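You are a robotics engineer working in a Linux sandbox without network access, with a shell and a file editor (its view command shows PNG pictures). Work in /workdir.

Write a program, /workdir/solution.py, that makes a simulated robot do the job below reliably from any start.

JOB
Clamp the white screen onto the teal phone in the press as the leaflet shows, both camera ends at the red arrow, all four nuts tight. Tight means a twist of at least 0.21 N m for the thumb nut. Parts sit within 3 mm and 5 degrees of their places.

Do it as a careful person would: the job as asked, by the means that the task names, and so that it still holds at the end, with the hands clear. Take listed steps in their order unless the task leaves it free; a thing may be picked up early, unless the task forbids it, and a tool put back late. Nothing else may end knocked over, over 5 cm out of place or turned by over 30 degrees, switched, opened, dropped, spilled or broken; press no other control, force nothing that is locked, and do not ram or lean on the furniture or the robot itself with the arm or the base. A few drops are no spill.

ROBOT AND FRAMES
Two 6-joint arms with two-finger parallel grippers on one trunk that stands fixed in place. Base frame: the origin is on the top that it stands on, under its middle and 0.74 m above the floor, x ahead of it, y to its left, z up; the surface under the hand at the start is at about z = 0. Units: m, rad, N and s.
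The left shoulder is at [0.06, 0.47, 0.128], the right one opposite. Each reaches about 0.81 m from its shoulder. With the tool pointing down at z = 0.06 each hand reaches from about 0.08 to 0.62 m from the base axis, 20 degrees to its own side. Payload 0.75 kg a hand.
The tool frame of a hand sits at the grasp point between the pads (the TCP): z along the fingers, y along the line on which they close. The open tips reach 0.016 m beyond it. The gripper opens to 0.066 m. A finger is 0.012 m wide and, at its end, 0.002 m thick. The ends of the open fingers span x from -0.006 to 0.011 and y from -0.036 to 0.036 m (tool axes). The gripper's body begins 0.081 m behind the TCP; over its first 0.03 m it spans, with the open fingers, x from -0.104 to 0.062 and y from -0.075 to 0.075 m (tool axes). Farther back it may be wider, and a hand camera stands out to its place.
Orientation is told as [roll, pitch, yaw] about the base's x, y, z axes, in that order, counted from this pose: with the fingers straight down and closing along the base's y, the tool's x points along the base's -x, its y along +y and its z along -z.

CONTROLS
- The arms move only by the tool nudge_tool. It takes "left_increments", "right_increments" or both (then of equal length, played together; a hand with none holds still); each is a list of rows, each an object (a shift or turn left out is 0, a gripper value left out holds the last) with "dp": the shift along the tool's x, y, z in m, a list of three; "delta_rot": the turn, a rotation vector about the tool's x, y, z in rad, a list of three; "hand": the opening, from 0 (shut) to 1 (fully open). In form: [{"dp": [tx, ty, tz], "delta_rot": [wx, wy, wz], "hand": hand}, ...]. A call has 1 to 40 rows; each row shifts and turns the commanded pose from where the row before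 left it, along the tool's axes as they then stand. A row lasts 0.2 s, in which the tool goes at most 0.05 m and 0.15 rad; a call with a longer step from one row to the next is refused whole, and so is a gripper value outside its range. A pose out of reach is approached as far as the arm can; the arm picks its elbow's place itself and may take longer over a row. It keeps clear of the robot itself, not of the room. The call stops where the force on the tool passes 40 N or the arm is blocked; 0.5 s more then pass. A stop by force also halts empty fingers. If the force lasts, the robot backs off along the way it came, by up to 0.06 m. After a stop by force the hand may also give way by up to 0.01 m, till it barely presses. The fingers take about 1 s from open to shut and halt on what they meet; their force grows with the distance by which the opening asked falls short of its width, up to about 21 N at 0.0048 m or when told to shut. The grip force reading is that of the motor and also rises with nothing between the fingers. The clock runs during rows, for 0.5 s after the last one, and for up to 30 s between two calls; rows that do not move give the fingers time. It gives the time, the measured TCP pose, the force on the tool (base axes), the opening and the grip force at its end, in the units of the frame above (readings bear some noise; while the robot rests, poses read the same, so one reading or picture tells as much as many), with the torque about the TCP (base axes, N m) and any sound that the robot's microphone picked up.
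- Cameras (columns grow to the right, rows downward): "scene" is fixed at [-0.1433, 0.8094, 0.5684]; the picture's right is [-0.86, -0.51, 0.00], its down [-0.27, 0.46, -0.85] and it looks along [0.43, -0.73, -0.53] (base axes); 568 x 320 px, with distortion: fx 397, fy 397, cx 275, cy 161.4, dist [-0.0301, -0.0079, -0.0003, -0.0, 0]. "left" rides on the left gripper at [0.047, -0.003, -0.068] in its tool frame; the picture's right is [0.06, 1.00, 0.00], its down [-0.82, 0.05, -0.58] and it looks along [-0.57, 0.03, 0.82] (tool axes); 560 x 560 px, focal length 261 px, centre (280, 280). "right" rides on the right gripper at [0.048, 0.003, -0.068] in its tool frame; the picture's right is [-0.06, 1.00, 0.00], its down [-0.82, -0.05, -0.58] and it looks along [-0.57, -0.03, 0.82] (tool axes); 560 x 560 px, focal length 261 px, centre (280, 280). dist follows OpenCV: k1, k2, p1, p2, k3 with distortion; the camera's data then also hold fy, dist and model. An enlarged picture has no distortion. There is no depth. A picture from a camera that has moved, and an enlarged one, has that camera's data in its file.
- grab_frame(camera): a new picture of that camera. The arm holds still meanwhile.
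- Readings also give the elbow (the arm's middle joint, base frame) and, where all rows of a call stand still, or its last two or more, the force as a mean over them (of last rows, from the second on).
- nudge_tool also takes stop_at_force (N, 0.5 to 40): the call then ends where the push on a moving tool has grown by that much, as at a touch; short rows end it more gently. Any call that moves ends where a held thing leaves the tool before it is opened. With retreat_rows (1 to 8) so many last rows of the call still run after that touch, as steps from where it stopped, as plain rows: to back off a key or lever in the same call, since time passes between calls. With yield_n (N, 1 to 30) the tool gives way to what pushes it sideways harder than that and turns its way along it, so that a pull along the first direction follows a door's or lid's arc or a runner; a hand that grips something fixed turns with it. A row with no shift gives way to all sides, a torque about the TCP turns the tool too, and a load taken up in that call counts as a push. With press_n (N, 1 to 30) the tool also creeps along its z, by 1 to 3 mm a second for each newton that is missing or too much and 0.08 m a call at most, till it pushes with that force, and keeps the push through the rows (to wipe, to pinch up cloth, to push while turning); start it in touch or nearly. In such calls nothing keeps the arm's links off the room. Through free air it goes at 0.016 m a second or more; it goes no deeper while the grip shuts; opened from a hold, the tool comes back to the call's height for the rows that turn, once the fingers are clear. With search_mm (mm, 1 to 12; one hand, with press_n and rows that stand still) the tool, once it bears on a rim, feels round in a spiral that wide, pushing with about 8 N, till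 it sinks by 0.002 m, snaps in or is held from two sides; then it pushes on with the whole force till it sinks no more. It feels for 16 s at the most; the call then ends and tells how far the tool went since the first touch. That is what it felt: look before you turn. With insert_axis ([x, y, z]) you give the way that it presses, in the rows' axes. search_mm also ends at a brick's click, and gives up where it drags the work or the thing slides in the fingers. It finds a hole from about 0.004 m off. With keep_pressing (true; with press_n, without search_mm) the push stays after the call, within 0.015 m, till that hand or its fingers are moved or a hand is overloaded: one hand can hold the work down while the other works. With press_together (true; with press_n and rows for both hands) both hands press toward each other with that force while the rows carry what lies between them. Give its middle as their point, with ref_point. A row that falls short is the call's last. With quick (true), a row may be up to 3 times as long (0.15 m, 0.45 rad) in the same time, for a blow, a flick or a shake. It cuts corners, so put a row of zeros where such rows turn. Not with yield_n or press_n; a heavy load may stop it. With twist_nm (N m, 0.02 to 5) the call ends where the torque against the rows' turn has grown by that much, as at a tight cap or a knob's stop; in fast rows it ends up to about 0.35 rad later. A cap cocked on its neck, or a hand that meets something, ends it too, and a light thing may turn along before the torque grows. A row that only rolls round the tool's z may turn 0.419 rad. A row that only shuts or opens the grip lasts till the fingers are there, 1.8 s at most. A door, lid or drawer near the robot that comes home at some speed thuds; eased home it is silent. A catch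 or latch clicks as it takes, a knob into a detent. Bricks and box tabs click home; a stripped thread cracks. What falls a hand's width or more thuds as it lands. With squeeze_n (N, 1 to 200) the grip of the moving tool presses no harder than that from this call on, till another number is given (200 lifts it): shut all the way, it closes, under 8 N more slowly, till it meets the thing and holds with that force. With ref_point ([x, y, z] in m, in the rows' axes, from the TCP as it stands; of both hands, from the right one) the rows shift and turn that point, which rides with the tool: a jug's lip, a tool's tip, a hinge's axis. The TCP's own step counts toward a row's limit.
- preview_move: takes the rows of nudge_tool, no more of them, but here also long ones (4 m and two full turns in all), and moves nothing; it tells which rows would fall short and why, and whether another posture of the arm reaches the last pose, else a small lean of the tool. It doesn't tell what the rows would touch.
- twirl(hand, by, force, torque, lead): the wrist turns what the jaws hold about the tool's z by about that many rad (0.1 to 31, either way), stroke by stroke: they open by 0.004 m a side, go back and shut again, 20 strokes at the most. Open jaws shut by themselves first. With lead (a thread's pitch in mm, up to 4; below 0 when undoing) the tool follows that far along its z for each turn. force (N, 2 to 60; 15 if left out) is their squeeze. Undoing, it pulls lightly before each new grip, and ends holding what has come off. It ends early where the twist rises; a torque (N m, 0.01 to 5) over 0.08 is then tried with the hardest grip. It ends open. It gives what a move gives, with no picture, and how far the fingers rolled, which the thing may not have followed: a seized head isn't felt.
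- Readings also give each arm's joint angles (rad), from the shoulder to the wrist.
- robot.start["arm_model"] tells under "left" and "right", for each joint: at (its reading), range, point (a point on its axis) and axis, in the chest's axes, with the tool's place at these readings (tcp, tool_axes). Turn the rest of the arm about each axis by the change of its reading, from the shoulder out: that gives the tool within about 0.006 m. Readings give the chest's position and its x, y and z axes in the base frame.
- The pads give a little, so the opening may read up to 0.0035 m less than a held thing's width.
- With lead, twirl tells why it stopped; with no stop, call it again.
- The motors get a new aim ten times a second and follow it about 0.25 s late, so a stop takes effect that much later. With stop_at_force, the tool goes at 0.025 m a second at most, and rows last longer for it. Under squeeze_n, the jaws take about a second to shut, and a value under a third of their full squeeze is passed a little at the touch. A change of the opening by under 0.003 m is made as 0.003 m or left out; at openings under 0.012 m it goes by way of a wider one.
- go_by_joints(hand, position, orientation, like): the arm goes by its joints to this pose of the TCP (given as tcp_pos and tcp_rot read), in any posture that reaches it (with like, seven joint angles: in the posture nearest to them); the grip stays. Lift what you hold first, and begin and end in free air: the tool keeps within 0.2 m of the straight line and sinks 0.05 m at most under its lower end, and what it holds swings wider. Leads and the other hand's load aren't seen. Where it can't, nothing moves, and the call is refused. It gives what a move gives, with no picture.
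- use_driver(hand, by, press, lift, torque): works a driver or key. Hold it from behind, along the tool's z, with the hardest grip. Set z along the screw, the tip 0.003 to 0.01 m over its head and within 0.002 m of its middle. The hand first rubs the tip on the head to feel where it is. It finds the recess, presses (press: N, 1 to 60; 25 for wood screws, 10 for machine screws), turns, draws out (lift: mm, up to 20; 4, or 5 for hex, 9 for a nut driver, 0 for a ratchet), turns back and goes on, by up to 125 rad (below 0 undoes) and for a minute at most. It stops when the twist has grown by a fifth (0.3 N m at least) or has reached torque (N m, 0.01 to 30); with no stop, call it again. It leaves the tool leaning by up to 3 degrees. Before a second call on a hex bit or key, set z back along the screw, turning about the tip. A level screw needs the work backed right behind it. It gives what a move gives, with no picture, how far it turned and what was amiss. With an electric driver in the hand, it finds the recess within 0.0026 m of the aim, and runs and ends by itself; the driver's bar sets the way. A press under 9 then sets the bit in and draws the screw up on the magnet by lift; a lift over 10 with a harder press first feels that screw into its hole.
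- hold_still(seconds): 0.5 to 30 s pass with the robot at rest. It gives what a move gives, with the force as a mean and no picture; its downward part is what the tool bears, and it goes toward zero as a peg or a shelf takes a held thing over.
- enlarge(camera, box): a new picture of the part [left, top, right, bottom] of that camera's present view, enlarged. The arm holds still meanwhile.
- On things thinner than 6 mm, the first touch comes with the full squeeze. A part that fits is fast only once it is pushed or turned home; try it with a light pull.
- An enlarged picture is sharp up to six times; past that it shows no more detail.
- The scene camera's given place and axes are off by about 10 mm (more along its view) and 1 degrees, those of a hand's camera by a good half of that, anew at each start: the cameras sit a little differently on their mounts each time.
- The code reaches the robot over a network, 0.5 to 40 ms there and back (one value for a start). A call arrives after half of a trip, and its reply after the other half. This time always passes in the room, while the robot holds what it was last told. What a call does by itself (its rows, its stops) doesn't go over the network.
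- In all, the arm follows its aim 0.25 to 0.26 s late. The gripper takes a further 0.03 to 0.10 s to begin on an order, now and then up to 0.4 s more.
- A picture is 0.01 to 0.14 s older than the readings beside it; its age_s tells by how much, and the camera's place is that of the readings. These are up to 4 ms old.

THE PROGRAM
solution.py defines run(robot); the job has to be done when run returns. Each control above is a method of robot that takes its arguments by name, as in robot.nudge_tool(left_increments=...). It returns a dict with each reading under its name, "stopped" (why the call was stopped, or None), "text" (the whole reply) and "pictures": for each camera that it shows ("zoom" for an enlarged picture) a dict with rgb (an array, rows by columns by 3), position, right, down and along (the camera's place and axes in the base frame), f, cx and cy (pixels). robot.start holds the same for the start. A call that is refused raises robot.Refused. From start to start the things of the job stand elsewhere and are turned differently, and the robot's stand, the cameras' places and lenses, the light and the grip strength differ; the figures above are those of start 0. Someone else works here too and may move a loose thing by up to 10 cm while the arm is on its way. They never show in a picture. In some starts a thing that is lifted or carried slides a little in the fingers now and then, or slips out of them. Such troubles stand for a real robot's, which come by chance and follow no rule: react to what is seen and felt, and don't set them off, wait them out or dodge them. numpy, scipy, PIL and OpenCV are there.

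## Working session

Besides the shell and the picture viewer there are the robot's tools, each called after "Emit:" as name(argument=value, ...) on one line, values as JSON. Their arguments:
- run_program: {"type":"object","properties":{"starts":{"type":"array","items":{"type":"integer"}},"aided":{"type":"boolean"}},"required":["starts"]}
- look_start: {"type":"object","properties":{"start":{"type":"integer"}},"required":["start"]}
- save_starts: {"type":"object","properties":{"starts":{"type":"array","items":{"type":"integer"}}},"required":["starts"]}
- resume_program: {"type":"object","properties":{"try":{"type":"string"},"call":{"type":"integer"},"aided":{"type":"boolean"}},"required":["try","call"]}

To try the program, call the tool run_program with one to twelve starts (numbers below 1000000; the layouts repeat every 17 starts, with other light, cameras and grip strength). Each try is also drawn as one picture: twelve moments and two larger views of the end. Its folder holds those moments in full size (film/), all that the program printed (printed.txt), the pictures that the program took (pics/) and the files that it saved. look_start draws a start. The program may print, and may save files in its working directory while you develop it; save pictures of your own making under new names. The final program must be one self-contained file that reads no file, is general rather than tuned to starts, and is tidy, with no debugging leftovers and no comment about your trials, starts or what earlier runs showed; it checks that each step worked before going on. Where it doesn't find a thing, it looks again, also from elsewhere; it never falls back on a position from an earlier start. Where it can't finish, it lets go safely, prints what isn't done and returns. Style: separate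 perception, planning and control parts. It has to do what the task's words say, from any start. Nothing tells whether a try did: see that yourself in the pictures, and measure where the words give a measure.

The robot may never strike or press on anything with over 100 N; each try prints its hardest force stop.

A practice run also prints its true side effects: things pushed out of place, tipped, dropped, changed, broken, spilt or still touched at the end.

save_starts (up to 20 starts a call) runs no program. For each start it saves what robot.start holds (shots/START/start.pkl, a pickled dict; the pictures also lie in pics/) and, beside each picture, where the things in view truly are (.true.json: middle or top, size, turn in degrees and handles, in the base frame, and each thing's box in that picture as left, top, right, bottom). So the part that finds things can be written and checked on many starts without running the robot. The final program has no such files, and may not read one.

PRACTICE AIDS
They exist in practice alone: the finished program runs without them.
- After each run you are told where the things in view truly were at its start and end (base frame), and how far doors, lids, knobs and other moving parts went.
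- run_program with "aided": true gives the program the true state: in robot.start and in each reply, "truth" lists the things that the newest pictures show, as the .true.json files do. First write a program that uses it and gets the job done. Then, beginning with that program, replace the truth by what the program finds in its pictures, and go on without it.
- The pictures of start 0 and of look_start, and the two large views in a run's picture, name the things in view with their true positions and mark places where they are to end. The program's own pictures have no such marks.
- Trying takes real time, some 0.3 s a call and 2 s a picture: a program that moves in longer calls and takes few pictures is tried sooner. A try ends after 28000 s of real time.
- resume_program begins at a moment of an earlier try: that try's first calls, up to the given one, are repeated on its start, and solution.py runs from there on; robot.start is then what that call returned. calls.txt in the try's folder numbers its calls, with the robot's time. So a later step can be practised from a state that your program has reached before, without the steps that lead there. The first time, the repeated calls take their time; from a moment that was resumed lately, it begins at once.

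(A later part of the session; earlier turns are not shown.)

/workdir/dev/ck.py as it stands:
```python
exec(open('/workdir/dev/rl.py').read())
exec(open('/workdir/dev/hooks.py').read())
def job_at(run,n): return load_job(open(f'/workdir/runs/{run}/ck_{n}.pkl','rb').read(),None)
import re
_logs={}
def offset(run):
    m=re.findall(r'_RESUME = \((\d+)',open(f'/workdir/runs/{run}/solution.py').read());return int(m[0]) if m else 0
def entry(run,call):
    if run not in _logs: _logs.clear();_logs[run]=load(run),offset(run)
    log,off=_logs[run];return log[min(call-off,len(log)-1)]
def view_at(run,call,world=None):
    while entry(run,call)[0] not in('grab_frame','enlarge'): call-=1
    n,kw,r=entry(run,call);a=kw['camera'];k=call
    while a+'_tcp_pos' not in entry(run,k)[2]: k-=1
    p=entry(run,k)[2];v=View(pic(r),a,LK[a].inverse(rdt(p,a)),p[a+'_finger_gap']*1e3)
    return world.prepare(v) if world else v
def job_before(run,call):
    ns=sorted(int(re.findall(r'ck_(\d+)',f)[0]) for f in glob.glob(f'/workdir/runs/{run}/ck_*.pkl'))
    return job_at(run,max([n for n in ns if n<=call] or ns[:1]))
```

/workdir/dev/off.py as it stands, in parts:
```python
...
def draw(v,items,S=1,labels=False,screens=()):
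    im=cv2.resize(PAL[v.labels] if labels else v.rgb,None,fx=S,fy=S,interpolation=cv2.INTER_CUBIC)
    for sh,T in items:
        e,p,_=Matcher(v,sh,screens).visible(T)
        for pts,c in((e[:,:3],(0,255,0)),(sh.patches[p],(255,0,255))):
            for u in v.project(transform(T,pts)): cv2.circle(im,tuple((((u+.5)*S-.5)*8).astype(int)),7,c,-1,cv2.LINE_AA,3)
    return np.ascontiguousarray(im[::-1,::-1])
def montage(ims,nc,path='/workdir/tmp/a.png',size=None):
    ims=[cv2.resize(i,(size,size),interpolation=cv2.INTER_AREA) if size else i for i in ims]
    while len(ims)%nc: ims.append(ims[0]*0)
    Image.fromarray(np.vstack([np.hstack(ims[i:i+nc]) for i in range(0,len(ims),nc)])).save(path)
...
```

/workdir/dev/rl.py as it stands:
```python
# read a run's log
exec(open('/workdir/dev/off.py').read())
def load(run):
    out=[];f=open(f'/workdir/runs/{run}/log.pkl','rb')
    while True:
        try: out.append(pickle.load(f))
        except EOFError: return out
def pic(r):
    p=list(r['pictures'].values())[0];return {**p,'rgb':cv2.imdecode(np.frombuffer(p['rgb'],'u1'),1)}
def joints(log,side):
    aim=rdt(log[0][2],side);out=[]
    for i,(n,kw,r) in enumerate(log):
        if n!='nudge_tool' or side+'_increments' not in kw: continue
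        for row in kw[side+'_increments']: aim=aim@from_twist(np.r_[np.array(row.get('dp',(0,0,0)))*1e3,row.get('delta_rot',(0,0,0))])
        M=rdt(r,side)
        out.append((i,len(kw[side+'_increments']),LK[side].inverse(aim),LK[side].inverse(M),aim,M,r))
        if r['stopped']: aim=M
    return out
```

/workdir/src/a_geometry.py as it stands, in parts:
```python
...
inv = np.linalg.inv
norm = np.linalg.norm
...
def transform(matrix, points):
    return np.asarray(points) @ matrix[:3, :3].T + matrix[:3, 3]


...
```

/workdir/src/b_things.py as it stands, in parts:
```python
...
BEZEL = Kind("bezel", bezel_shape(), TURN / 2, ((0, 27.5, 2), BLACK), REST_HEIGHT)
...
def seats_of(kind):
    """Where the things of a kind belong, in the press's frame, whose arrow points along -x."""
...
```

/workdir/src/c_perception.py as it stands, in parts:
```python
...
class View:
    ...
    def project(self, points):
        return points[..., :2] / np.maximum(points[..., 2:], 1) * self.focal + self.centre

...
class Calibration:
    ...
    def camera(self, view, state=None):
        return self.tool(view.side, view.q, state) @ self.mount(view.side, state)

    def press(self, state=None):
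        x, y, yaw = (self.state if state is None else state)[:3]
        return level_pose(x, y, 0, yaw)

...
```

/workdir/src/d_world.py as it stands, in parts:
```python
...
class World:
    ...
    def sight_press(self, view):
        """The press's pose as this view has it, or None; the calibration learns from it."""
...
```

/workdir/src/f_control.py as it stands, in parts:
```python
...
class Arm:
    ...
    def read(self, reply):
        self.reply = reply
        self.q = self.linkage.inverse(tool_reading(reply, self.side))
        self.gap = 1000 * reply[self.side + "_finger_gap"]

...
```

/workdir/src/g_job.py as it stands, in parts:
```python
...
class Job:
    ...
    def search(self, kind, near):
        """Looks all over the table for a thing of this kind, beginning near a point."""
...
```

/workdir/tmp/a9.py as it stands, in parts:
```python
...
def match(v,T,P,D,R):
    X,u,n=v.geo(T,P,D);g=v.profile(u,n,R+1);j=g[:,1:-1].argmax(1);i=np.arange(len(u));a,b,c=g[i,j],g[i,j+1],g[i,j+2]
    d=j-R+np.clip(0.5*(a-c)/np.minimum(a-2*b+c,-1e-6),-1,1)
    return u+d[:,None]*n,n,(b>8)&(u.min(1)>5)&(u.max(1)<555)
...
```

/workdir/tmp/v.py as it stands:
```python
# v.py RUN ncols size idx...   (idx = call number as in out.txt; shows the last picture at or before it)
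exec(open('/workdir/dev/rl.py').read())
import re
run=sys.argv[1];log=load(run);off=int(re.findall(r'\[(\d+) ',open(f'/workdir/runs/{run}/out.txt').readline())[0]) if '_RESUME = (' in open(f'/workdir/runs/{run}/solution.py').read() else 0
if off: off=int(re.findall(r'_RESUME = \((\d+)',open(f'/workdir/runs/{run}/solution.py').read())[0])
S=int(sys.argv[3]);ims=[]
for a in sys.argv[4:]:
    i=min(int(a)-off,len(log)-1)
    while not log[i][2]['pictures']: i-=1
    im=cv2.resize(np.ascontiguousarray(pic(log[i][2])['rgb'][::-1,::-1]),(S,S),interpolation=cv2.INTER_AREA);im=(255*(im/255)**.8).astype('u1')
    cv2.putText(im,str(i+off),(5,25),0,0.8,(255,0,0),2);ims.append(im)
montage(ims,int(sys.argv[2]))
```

View /workdir/runs/023_start12/film.png

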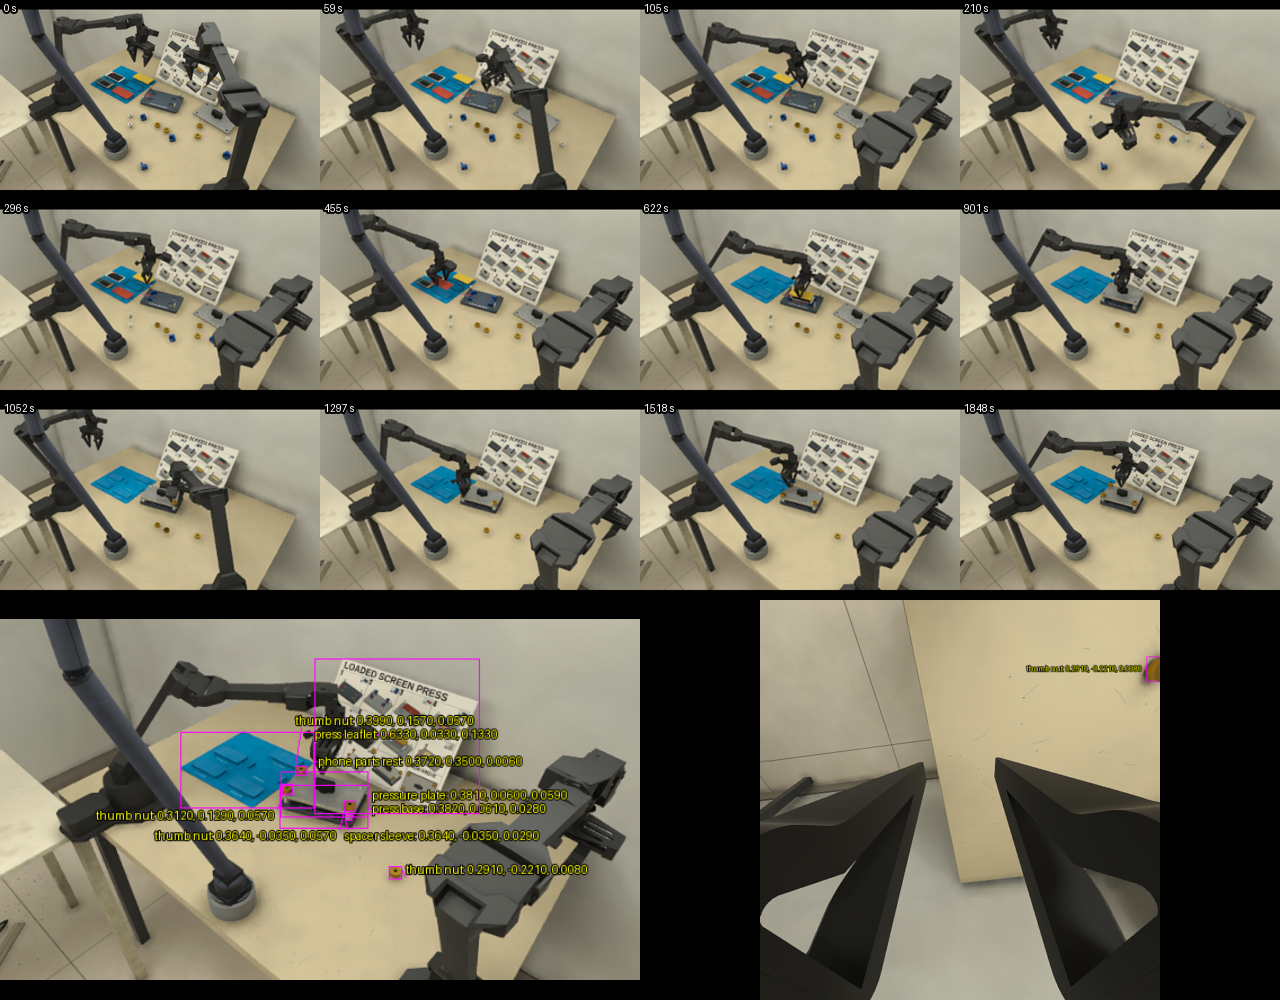

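```bash
cd /workdir; cat > tmp/tr.py <<'E'
# tr.py RUN name first last : truth changes
exec(open('/workdir/dev/ck.py').read())
run,name,a,b=sys.argv[1],sys.argv[2],int(sys.argv[3]),int(sys.argv[4]);prev=None
for c in range(a,b+1):
    n,kw,r=entry(run,c)
    T=[(np.round(np.array(t['centre'])*1e3).astype(int).tolist(),t['yaw'],t['tilt'],t['foot_top_z']) for t in r.get('truth',[]) if name in t['name']]
    if T and T!=prev: print(c,n,T); prev=T
E
python tmp/tr.py 023_start8 bezel 280 321; python tmp/tr.py 023_start16 bezel 315 440;  grep -v "ODD nudge_tool None" runs/023_start16/out.txt | awk -F'[][ ]' '$2>=318 && $2<=450' | grep -E "RESULT|down|above|ready|PUSH|TROU" | cut -c1-170; python tmp/v.py 023_start8 3 460 284 291 297; cp tmp/a.png tmp/b.png; python tmp/v.py 023_start16 3 460 325 332 338 344 375 416
```

```text
280 nudge_tool [([337, 80, 46], -97.0, 0, [0.045, 0.048])]
281 nudge_tool [([337, 80, 46], -97.0, 1, [0.045, 0.047])]
283 nudge_tool [([337, 80, 45], -97.0, 0, [0.044, 0.047])]
284 enlarge [([337, 80, 45], -97.0, 0, [0.044, 0.046])]
285 nudge_tool [([338, 80, 39], -96.0, 0, [0.038, 0.04])]
286 nudge_tool [([338, 80, 37], -96.0, 0, [0.036, 0.038])]
287 nudge_tool [([339, 79, 37], -96.0, 0, [0.036, 0.037])]
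288 nudge_tool [([338, 79, 29], -96.0, 0, [0.029, 0.03])]
294 nudge_tool [([339, 79, 29], -96.0, 1, [0.028, 0.031])]
295 nudge_tool [([339, 79, 29], -96.0, 0, [0.029, 0.03])]
315 nudge_tool [([396, 0, 45], -2.0, 1, [0.043, 0.047])]
317 nudge_tool [([396, 0, 44], -2.0, 1, [0.043, 0.046])]
318 enlarge [([396, 0, 44], -2.0, 1, [0.042, 0.046])]
319 nudge_tool [([398, 1, 41], -2.0, 1, [0.04, 0.043])]
320 nudge_tool [([398, 1, 35], -2.0, 1, [0.033, 0.036])]
321 nudge_tool [([398, 0, 37], -2.0, 1, [0.036, 0.038])]
322 nudge_tool [([398, -1, 29], -2.0, 0, [0.029, 0.03])]
328 nudge_tool [([398, -1, 29], -2.0, 1, [0.028, 0.031])]
329 nudge_tool [([398, 0, 29], -2.0, 0, [0.029, 0.03])]
335 nudge_tool [([399, 1, 30], -2.0, 2, [0.028, 0.031])]
336 nudge_tool [([398, 0, 29], -2.0, 0, [0.029, 0.03])]
341 nudge_tool [([399, 1, 29], -2.0, 1, [0.028, 0.031])]
342 nudge_tool [([399, 0, 29], -2.0, 0, [0.029, 0.03])]
355 nudge_tool [([398, 0, 29], -2.0, 0, [0.028, 0.03])]
356 nudge_tool [([396, -1, 60], -2.0, 1, [0.058, 0.062])]
357 nudge_tool [([397, -1, 61], -2.0, 1, [0.059, 0.062])]
359 nudge_tool [([396, 0, 68], -2.0, 0, [0.067, 0.069])]
360 nudge_tool [([396, 0, 69], -2.0, 0, [0.068, 0.07])]
362 nudge_tool [([396, 0, 70], -2.0, 0, [0.069, 0.071])]
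364 nudge_tool [([397, 1, 52], -2.0, 1, [0.05, 0.053])]
365 nudge_tool [([397, 1, 51], -2.0, 1, [0.049, 0.052])]
367 nudge_tool [([397, 1, 50], -2.0, 1, [0.049, 0.052])]
369 nudge_tool [([397, 1, 46], -2.0, 0, [0.044, 0.047])]
370 nudge_tool [([398, 0, 38], -2.0, 0, [0.036, 0.039])]
372 nudge_tool [([398, 0, 29], -2.0, 0, [0.029, 0.03])]
387 nudge_tool [([398, 1, 29], -2.0, 0, [0.029, 0.03])]
388 nudge_tool [([397, 1, 56], -2.0, 1, [0.054, 0.057])]
389 nudge_tool [([397, 1, 56], -2.0, 1, [0.055, 0.058])]
391 nudge_tool [([398, -1, 74], -2.0, 1, [0.073, 0.076])]
396 nudge_tool [([397, -1, 47], -2.0, 1, [0.046, 0.048])]
397 nudge_tool [([397, 0, 46], -2.0, 1, [0.045, 0.048])]
399 nudge_tool [([397, 0, 46], -2.0, 1, [0.045, 0.047])]
400 enlarge [([397, 0, 46], -2.0, 1, [0.044, 0.047])]
401 nudge_tool [([399, 1, 42], -2.0, 1, [0.041, 0.043])]
402 nudge_tool [([398, 2, 44], -2.0, 1, [0.043, 0.046])]
403 nudge_tool [([398, -1, 44], -2.0, 0, [0.043, 0.045])]
404 nudge_tool [([399, -1, 40], -2.0, 0, [0.039, 0.041])]
405 nudge_tool [([399, -1, 40], -2.0, 1, [0.038, 0.042])]
406 nudge_tool [([398, 0, 29], -2.0, 0, [0.029, 0.03])]
413 nudge_tool [([399, 0, 29], -2.0, 0, [0.028, 0.031])]
414 nudge_tool [([398, 0, 29], -2.0, 0, [0.029, 0.03])]
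428 nudge_tool [([398, -1, 29], -2.0, 0, [0.028, 0.03])]
429 nudge_tool [([397, -2, 57], -2.0, 1, [0.056, 0.059])]
430 nudge_tool [([398, -2, 58], -2.0, 1, [0.056, 0.06])]
432 nudge_tool [([399, -1, 68], -2.0, 1, [0.066, 0.069])]
433 nudge_tool [([399, 0, 71], -2.0, 1, [0.069, 0.072])]
434 enlarge [([399, 0, 71], -2.0, 0, [0.07, 0.072])]
435 nudge_tool [([400, 0, 72], -2.0, 0, [0.07, 0.073])]
436 grab_frame [([400, 0, 72], -2.0, 0, [0.071, 0.073])]
437 nudge_tool [([400, 2, 52], -2.0, 0, [0.051, 0.054])]
438 nudge_tool [([400, 2, 52], -2.0, 0, [0.051, 0.053])]
440 nudge_tool [([400, 2, 51], -2.0, 0, [0.05, 0.053])]
[318 506s] ready [-2.   -0.08 14.7   0.28  0.57 -0.09] room 1.53
[319 508s] above [ 0.07  0.63 11.46  0.32 -0.11  0.08]
[320 509s] down [0.06 0.72 5.34 0.22 0.08 0.16]
[325 514s] RESULT bezel sup 0.75 col 0.94 seen 0.56 [-0.26 -2.34  1.77 17.6   4.2   0.81]
[325 514s] PUSH [399.13  16.31  39.73] 9.73
[331 525s] RESULT bezel sup 0.82 col 1.00 seen 0.63 [ 1.06  2.13  2.01 -4.58  0.57 -0.06]
[332 530s] PUSH [397.88 -31.24  34.16] 4.16
[338 542s] RESULT bezel sup 0.71 col 1.00 seen 0.49 [ 1.26 -0.56  2.43 -3.36  1.98  0.73]
[338 542s] PUSH [339.77  -4.81  34.34] 4.34
[344 551s] RESULT bezel sup 0.59 col 1.00 seen 0.31 [-0.05  0.41  3.79  0.2  -0.98 -0.12]
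[344 551s] TROUBLE the bezel is not in its seat
[368 577s] ready [-0.34  0.47 20.42  0.07 -0.41  0.17] room 0.77
[369 579s] above [ 0.22  0.97 15.53  0.36 -0.26 -0.01]
[370 580s] down [ 0.68 -0.    7.84  0.26 -0.12  0.05]
[375 586s] RESULT bezel sup 0.66 col 0.79 seen 0.69 [-3.5   2.59  6.26 -4.31  3.22 -0.67]
[375 586s] TROUBLE the bezel is not in its seat
[400 619s] ready [-0.41 -0.08 16.32  0.2   0.15 -0.12] room 0.0
[403 623s] above [ 0.08 -0.48 14.14 -0.2   0.19  0.32]
[404 624s] down [ 1.03 -0.35 10.2  -0.3  -0.31  0.06]
[409 630s] RESULT bezel sup 0.73 col 1.00 seen 0.48 [ 0.72  1.01  2.22 -4.96  3.   -0.29]
[410 636s] PUSH [339.45  -1.76  35.07] 5.07
[416 647s] RESULT bezel sup 0.75 col 1.00 seen 0.35 [-3.29  0.65  5.59  5.46  5.97 -0.31]
[416 647s] TROUBLE the bezel is not in its seat
[441 678s] ready [ 1.44  1.61 21.72  0.06 -0.17 -0.12] room -0.4
[442 680s] above [-0.03  0.85 11.85 -0.04 -0.15 -0.  ]
[443 681s] down [-0.42  0.14  6.98  0.09  0.15  0.07]
[448 686s] RESULT bezel sup 0.61 col 1.00 seen 0.79 [-0.36  0.07 -0.7  -0.57  0.27 -0.09]
```

View /workdir/tmp/b.png

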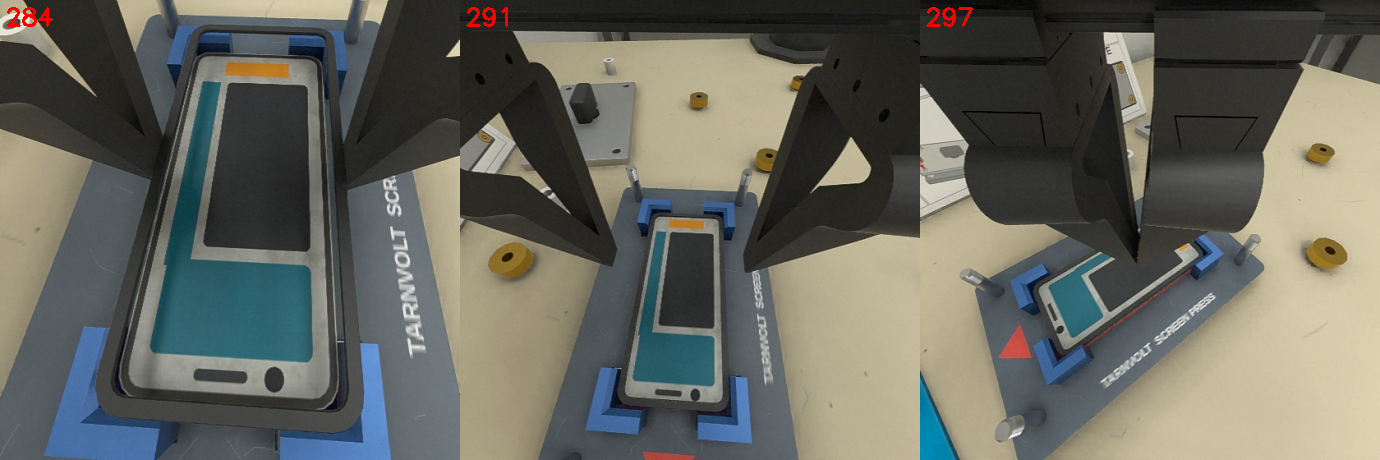

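View /workdir/tmp/a.png

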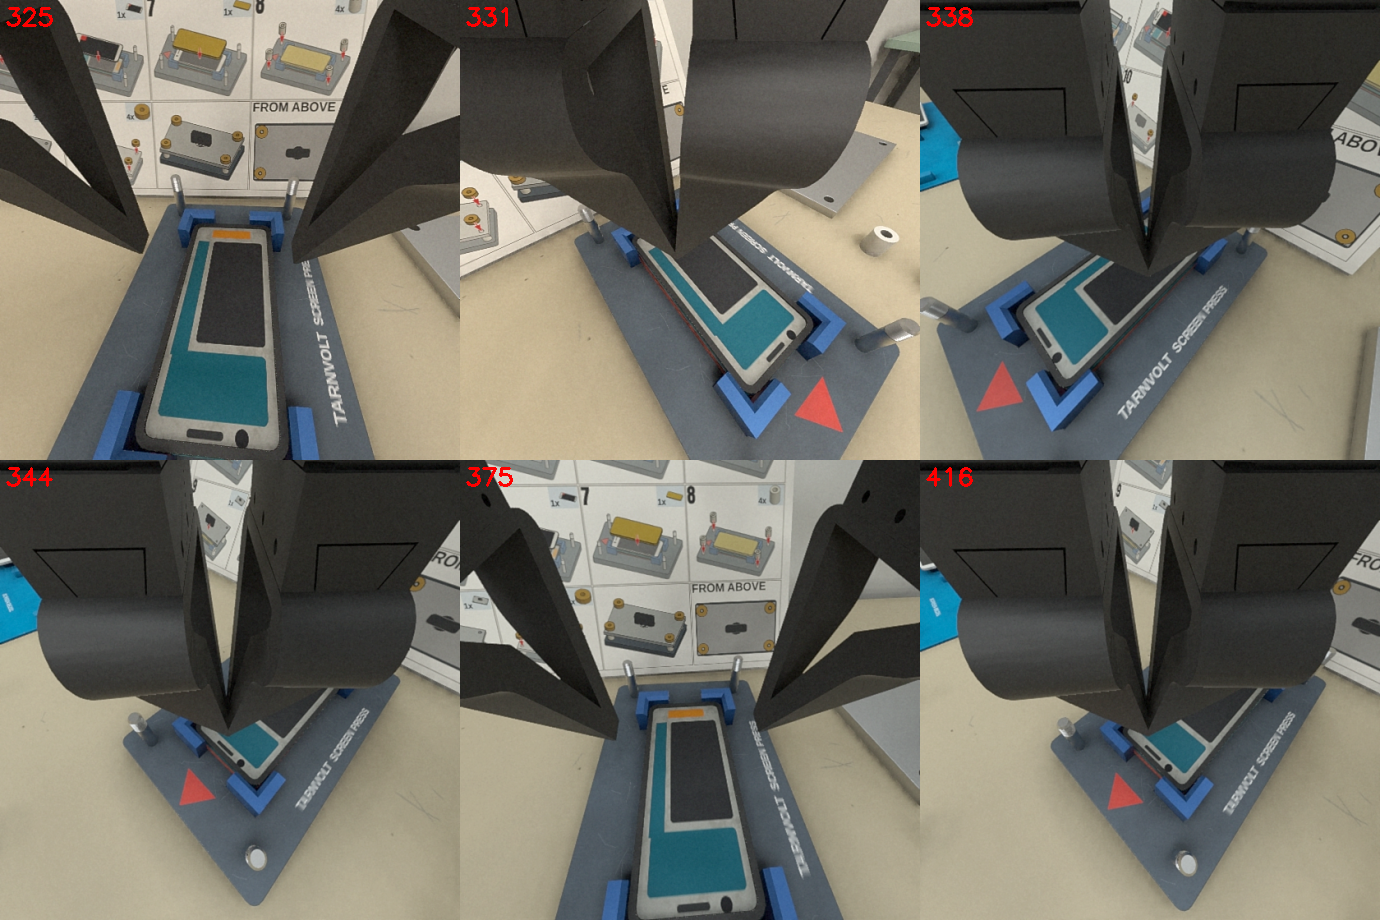

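```bash
cd /workdir; cat > tmp/res.py <<'E'
exec(open('/workdir/dev/ck.py').read())
NAMES={'corner block':'block','silicone pad':'pad','phone':'phone body','bezel':'bezel','screen':'touch','cushion':'cushion','sleeve':'sleeve','pressure plate':'plate'}
for run in sys.argv[2:]:
    print('==',run)
    for l in open(f'/workdir/runs/{run}/out.txt'):
        m=re.match(r'\[(\d+) \d+s\] RESULT (.*?) (sup.*|None.*)',l)
        if not m or not re.search(sys.argv[1],m[2]): continue
        c=int(m[1]);r=entry(run,c)[2];side='left' if entry(run,c)[1].get('camera')=='left' else 'right'
        tcp=np.array(entry(run,c-1)[2][side+'_tcp_pos'])
        T=sorted([t for t in r.get('truth',[]) if NAMES[m[2]] in t['name']],key=lambda t:norm(np.array(t['centre'])-tcp))
        print(c,m[2][:8],m[3],[(t['tilt'],t['foot_top_z']) for t in T[:1]])
E
python tmp/res.py 'pad|phone|bezel|screen|cush|plate' 023_start{3,8,9,12,16} | sed 's/  */ /g'
```

```text
== 023_start3
221 silicone sup 0.97 col 1.00 seen 0.76 [ 0.41 -1.04 9.49 -6.42 -5.76 0.02] [(8, [0.018, 0.039])]
228 silicone sup 1.00 col 1.00 seen 0.50 [ 0.62 -0.19 0.16 0.3 0.01 -0.34] [(0, [0.018, 0.022])]
260 phone sup 0.89 col 1.00 seen 0.83 [-0.47 -0.8 -0.93 -0.95 1.12 -0.12] [(0, [0.022, 0.029])]
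292 bezel sup 0.82 col 0.94 seen 0.46 [ 0.56 0.82 -0.21 -2.63 4.18 -0.24] [(0, [0.029, 0.03])]
322 screen sup 0.88 col 0.87 seen 0.79 [-0.09 -0.43 -0.5 -0.21 0.67 -0.13] [(0, [0.03, 0.033])]
352 cushion sup 1.00 col 1.00 seen 0.82 [-0.86 0.67 0.3 -0.4 -0.22 -0.11] [(0, [0.033, 0.039])]
516 pressure sup 1.00 col 1.00 seen 0.73 [ 0.83 -0.66 -0.23 0.25 0.11 -0.1 ] [(0, [0.039, 0.079])]
== 023_start8
233 silicone sup 0.96 col 1.00 seen 0.67 [-0.34 0.57 0.35 0.06 -0.32 -0.09] [(0, [0.018, 0.022])]
262 phone sup 0.90 col 1.00 seen 0.87 [ 0.61 -0.67 -1.01 -0.45 -0.17 -0.11] [(0, [0.022, 0.029])]
291 bezel sup 0.82 col 1.00 seen 0.64 [-0.32 -1.33 3.27 8.11 14.24 0.37] [(0, [0.029, 0.03])]
297 bezel sup 0.86 col 1.00 seen 0.57 [-3.1 -2.53 5.47 5.12 6.24 1.68] [(0, [0.029, 0.03])]
== 023_start9
273 silicone sup 1.00 col 1.00 seen 0.74 [-0.52 0.25 0.27 -0.07 -0.13 -0.13] [(0, [0.018, 0.022])]
304 phone sup 0.89 col 1.00 seen 0.87 [ 0.68 -0.06 -0.86 -0.37 -0.41 -0.14] [(0, [0.022, 0.029])]
335 bezel sup 0.70 col 0.78 seen 0.74 [ 1.28 -0.44 3.83 3.27 10.57 -0.61] [(0, [0.029, 0.03])]
342 bezel sup 0.84 col 1.00 seen 0.48 [ 0.03 0.18 -0.91 -0.7 0.58 -0.1 ] [(0, [0.029, 0.03])]
374 screen sup 1.00 col 1.00 seen 0.85 [-0.53 0.3 -0.61 -0.05 0.11 0.02] [(0, [0.03, 0.033])]
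403 cushion sup 1.00 col 1.00 seen 1.00 [ 0.52 0.56 -0.57 0. -0.22 -0.01] [(0, [0.033, 0.039])]
563 pressure sup 0.97 col 1.00 seen 0.69 [ 0. -1.26 -0.59 0.25 -0.19 0.29] [(0, [0.039, 0.079])]
== 023_start12
276 silicone sup 1.00 col 1.00 seen 0.95 [ 0.69 -2.16 8.84 -7.07 -2.43 0.14] [(8, [0.018, 0.039])]
282 silicone sup 1.00 col 1.00 seen 0.51 [ 0.52 -0.34 0.19 -0.17 -0.16 -0.22] [(0, [0.018, 0.022])]
311 phone sup 0.88 col 1.00 seen 0.87 [ 0.81 0.57 -1.14 -0.68 -1.28 0.12] [(0, [0.022, 0.029])]
340 bezel sup 0.71 col 1.00 seen 0.45 [ 0.42 -0.09 0.04 0.02 3.84 0.11] [(0, [0.029, 0.03])]
371 screen sup 1.00 col 0.89 seen 0.85 [ 0.44 -0.28 -0.41 0.04 0.06 -0.01] [(0, [0.03, 0.033])]
400 cushion sup 1.00 col 1.00 seen 1.00 [-0.03 0.29 -0.42 0.09 -0.11 0.23] [(0, [0.033, 0.039])]
556 pressure sup 0.97 col 1.00 seen 0.80 [ 0.08 3.37 4.61 0.7 -0.45 0.05] [(0, [0.044, 0.084])]
591 pressure sup 0.96 col 1.00 seen 0.63 [-0.31 0.4 -0.3 0.06 -0.05 0.03] [(0, [0.039, 0.079])]
== 023_start16
263 silicone sup 0.98 col 1.00 seen 0.67 [-0.13 0.36 0.22 0.14 -0.2 0.09] [(0, [0.018, 0.022])]
296 phone sup 0.95 col 1.00 seen 0.90 [-1.07 0.09 -1.15 0.13 -0.25 -0.16] [(0, [0.022, 0.029])]
325 bezel sup 0.75 col 0.94 seen 0.56 [-0.26 -2.34 1.77 17.6 4.2 0.81] [(0, [0.029, 0.03])]
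331 bezel sup 0.82 col 1.00 seen 0.63 [ 1.06 2.13 2.01 -4.58 0.57 -0.06] [(0, [0.029, 0.03])]
338 bezel sup 0.71 col 1.00 seen 0.49 [ 1.26 -0.56 2.43 -3.36 1.98 0.73] [(0, [0.029, 0.03])]
344 bezel sup 0.59 col 1.00 seen 0.31 [-0.05 0.41 3.79 0.2 -0.98 -0.12] [(0, [0.029, 0.03])]
375 bezel sup 0.66 col 0.79 seen 0.69 [-3.5 2.59 6.26 -4.31 3.22 -0.67] [(0, [0.029, 0.03])]
409 bezel sup 0.73 col 1.00 seen 0.48 [ 0.72 1.01 2.22 -4.96 3. -0.29] [(0, [0.029, 0.03])]
416 bezel sup 0.75 col 1.00 seen 0.35 [-3.29 0.65 5.59 5.46 5.97 -0.31] [(0, [0.029, 0.03])]
448 bezel sup 0.61 col 1.00 seen 0.79 [-0.36 0.07 -0.7 -0.57 0.27 -0.09] [(0, [0.029, 0.03])]
478 screen sup 1.00 col 0.85 seen 0.85 [-0.17 0.56 -0.6 -0.1 0.11 0.01] [(0, [0.03, 0.033])]
509 cushion sup 1.00 col 1.00 seen 1.00 [ 0.22 -0.03 -0.6 -0.26 -0.16 -0.15] [(0, [0.033, 0.039])]
667 pressure sup 0.95 col 1.00 seen 0.66 [ 0.53 0.07 0.25 0.75 -0.19 -0.06] [(0, [0.039, 0.079])]
```

```bash
cd /workdir; cat > tmp/b1.py <<'E'
exec(open('/workdir/dev/ck.py').read())
ims=[]
for run,c,cs in (('023_start8',262,(262,291)),('023_start16',296,(296,325,375)),('023_start9',304,(335,))):
    job=job_before(run,c);w=job.world
    for k in cs:
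        v=view_at(run,k,w);press=w.sight_press(v);cam=w.calibration.camera(v)
        T=inv(cam)@press@seats_of(BEZEL)[0]
        u=v.project(transform(T,BEZEL.outline));lo=(u.min(0)-8).clip(0).astype(int);size=int(np.ptp(u,axis=0).max()+16)
        S=3
        for items in ([],[(BEZEL.shape,T)]):
            im=draw(v,items,S)[::-1,::-1][lo[1]*S:(lo[1]+size)*S,lo[0]*S:(lo[0]+int(size*.65))*S]
            im=(255*(im/255)**.6).astype('u1')
            if items or k in(262,325): ims.append(cv2.resize(im[::-1,::-1],(420,640)))
montage(ims,4)
E
python tmp/b1.py
```

```text
(no output)
```

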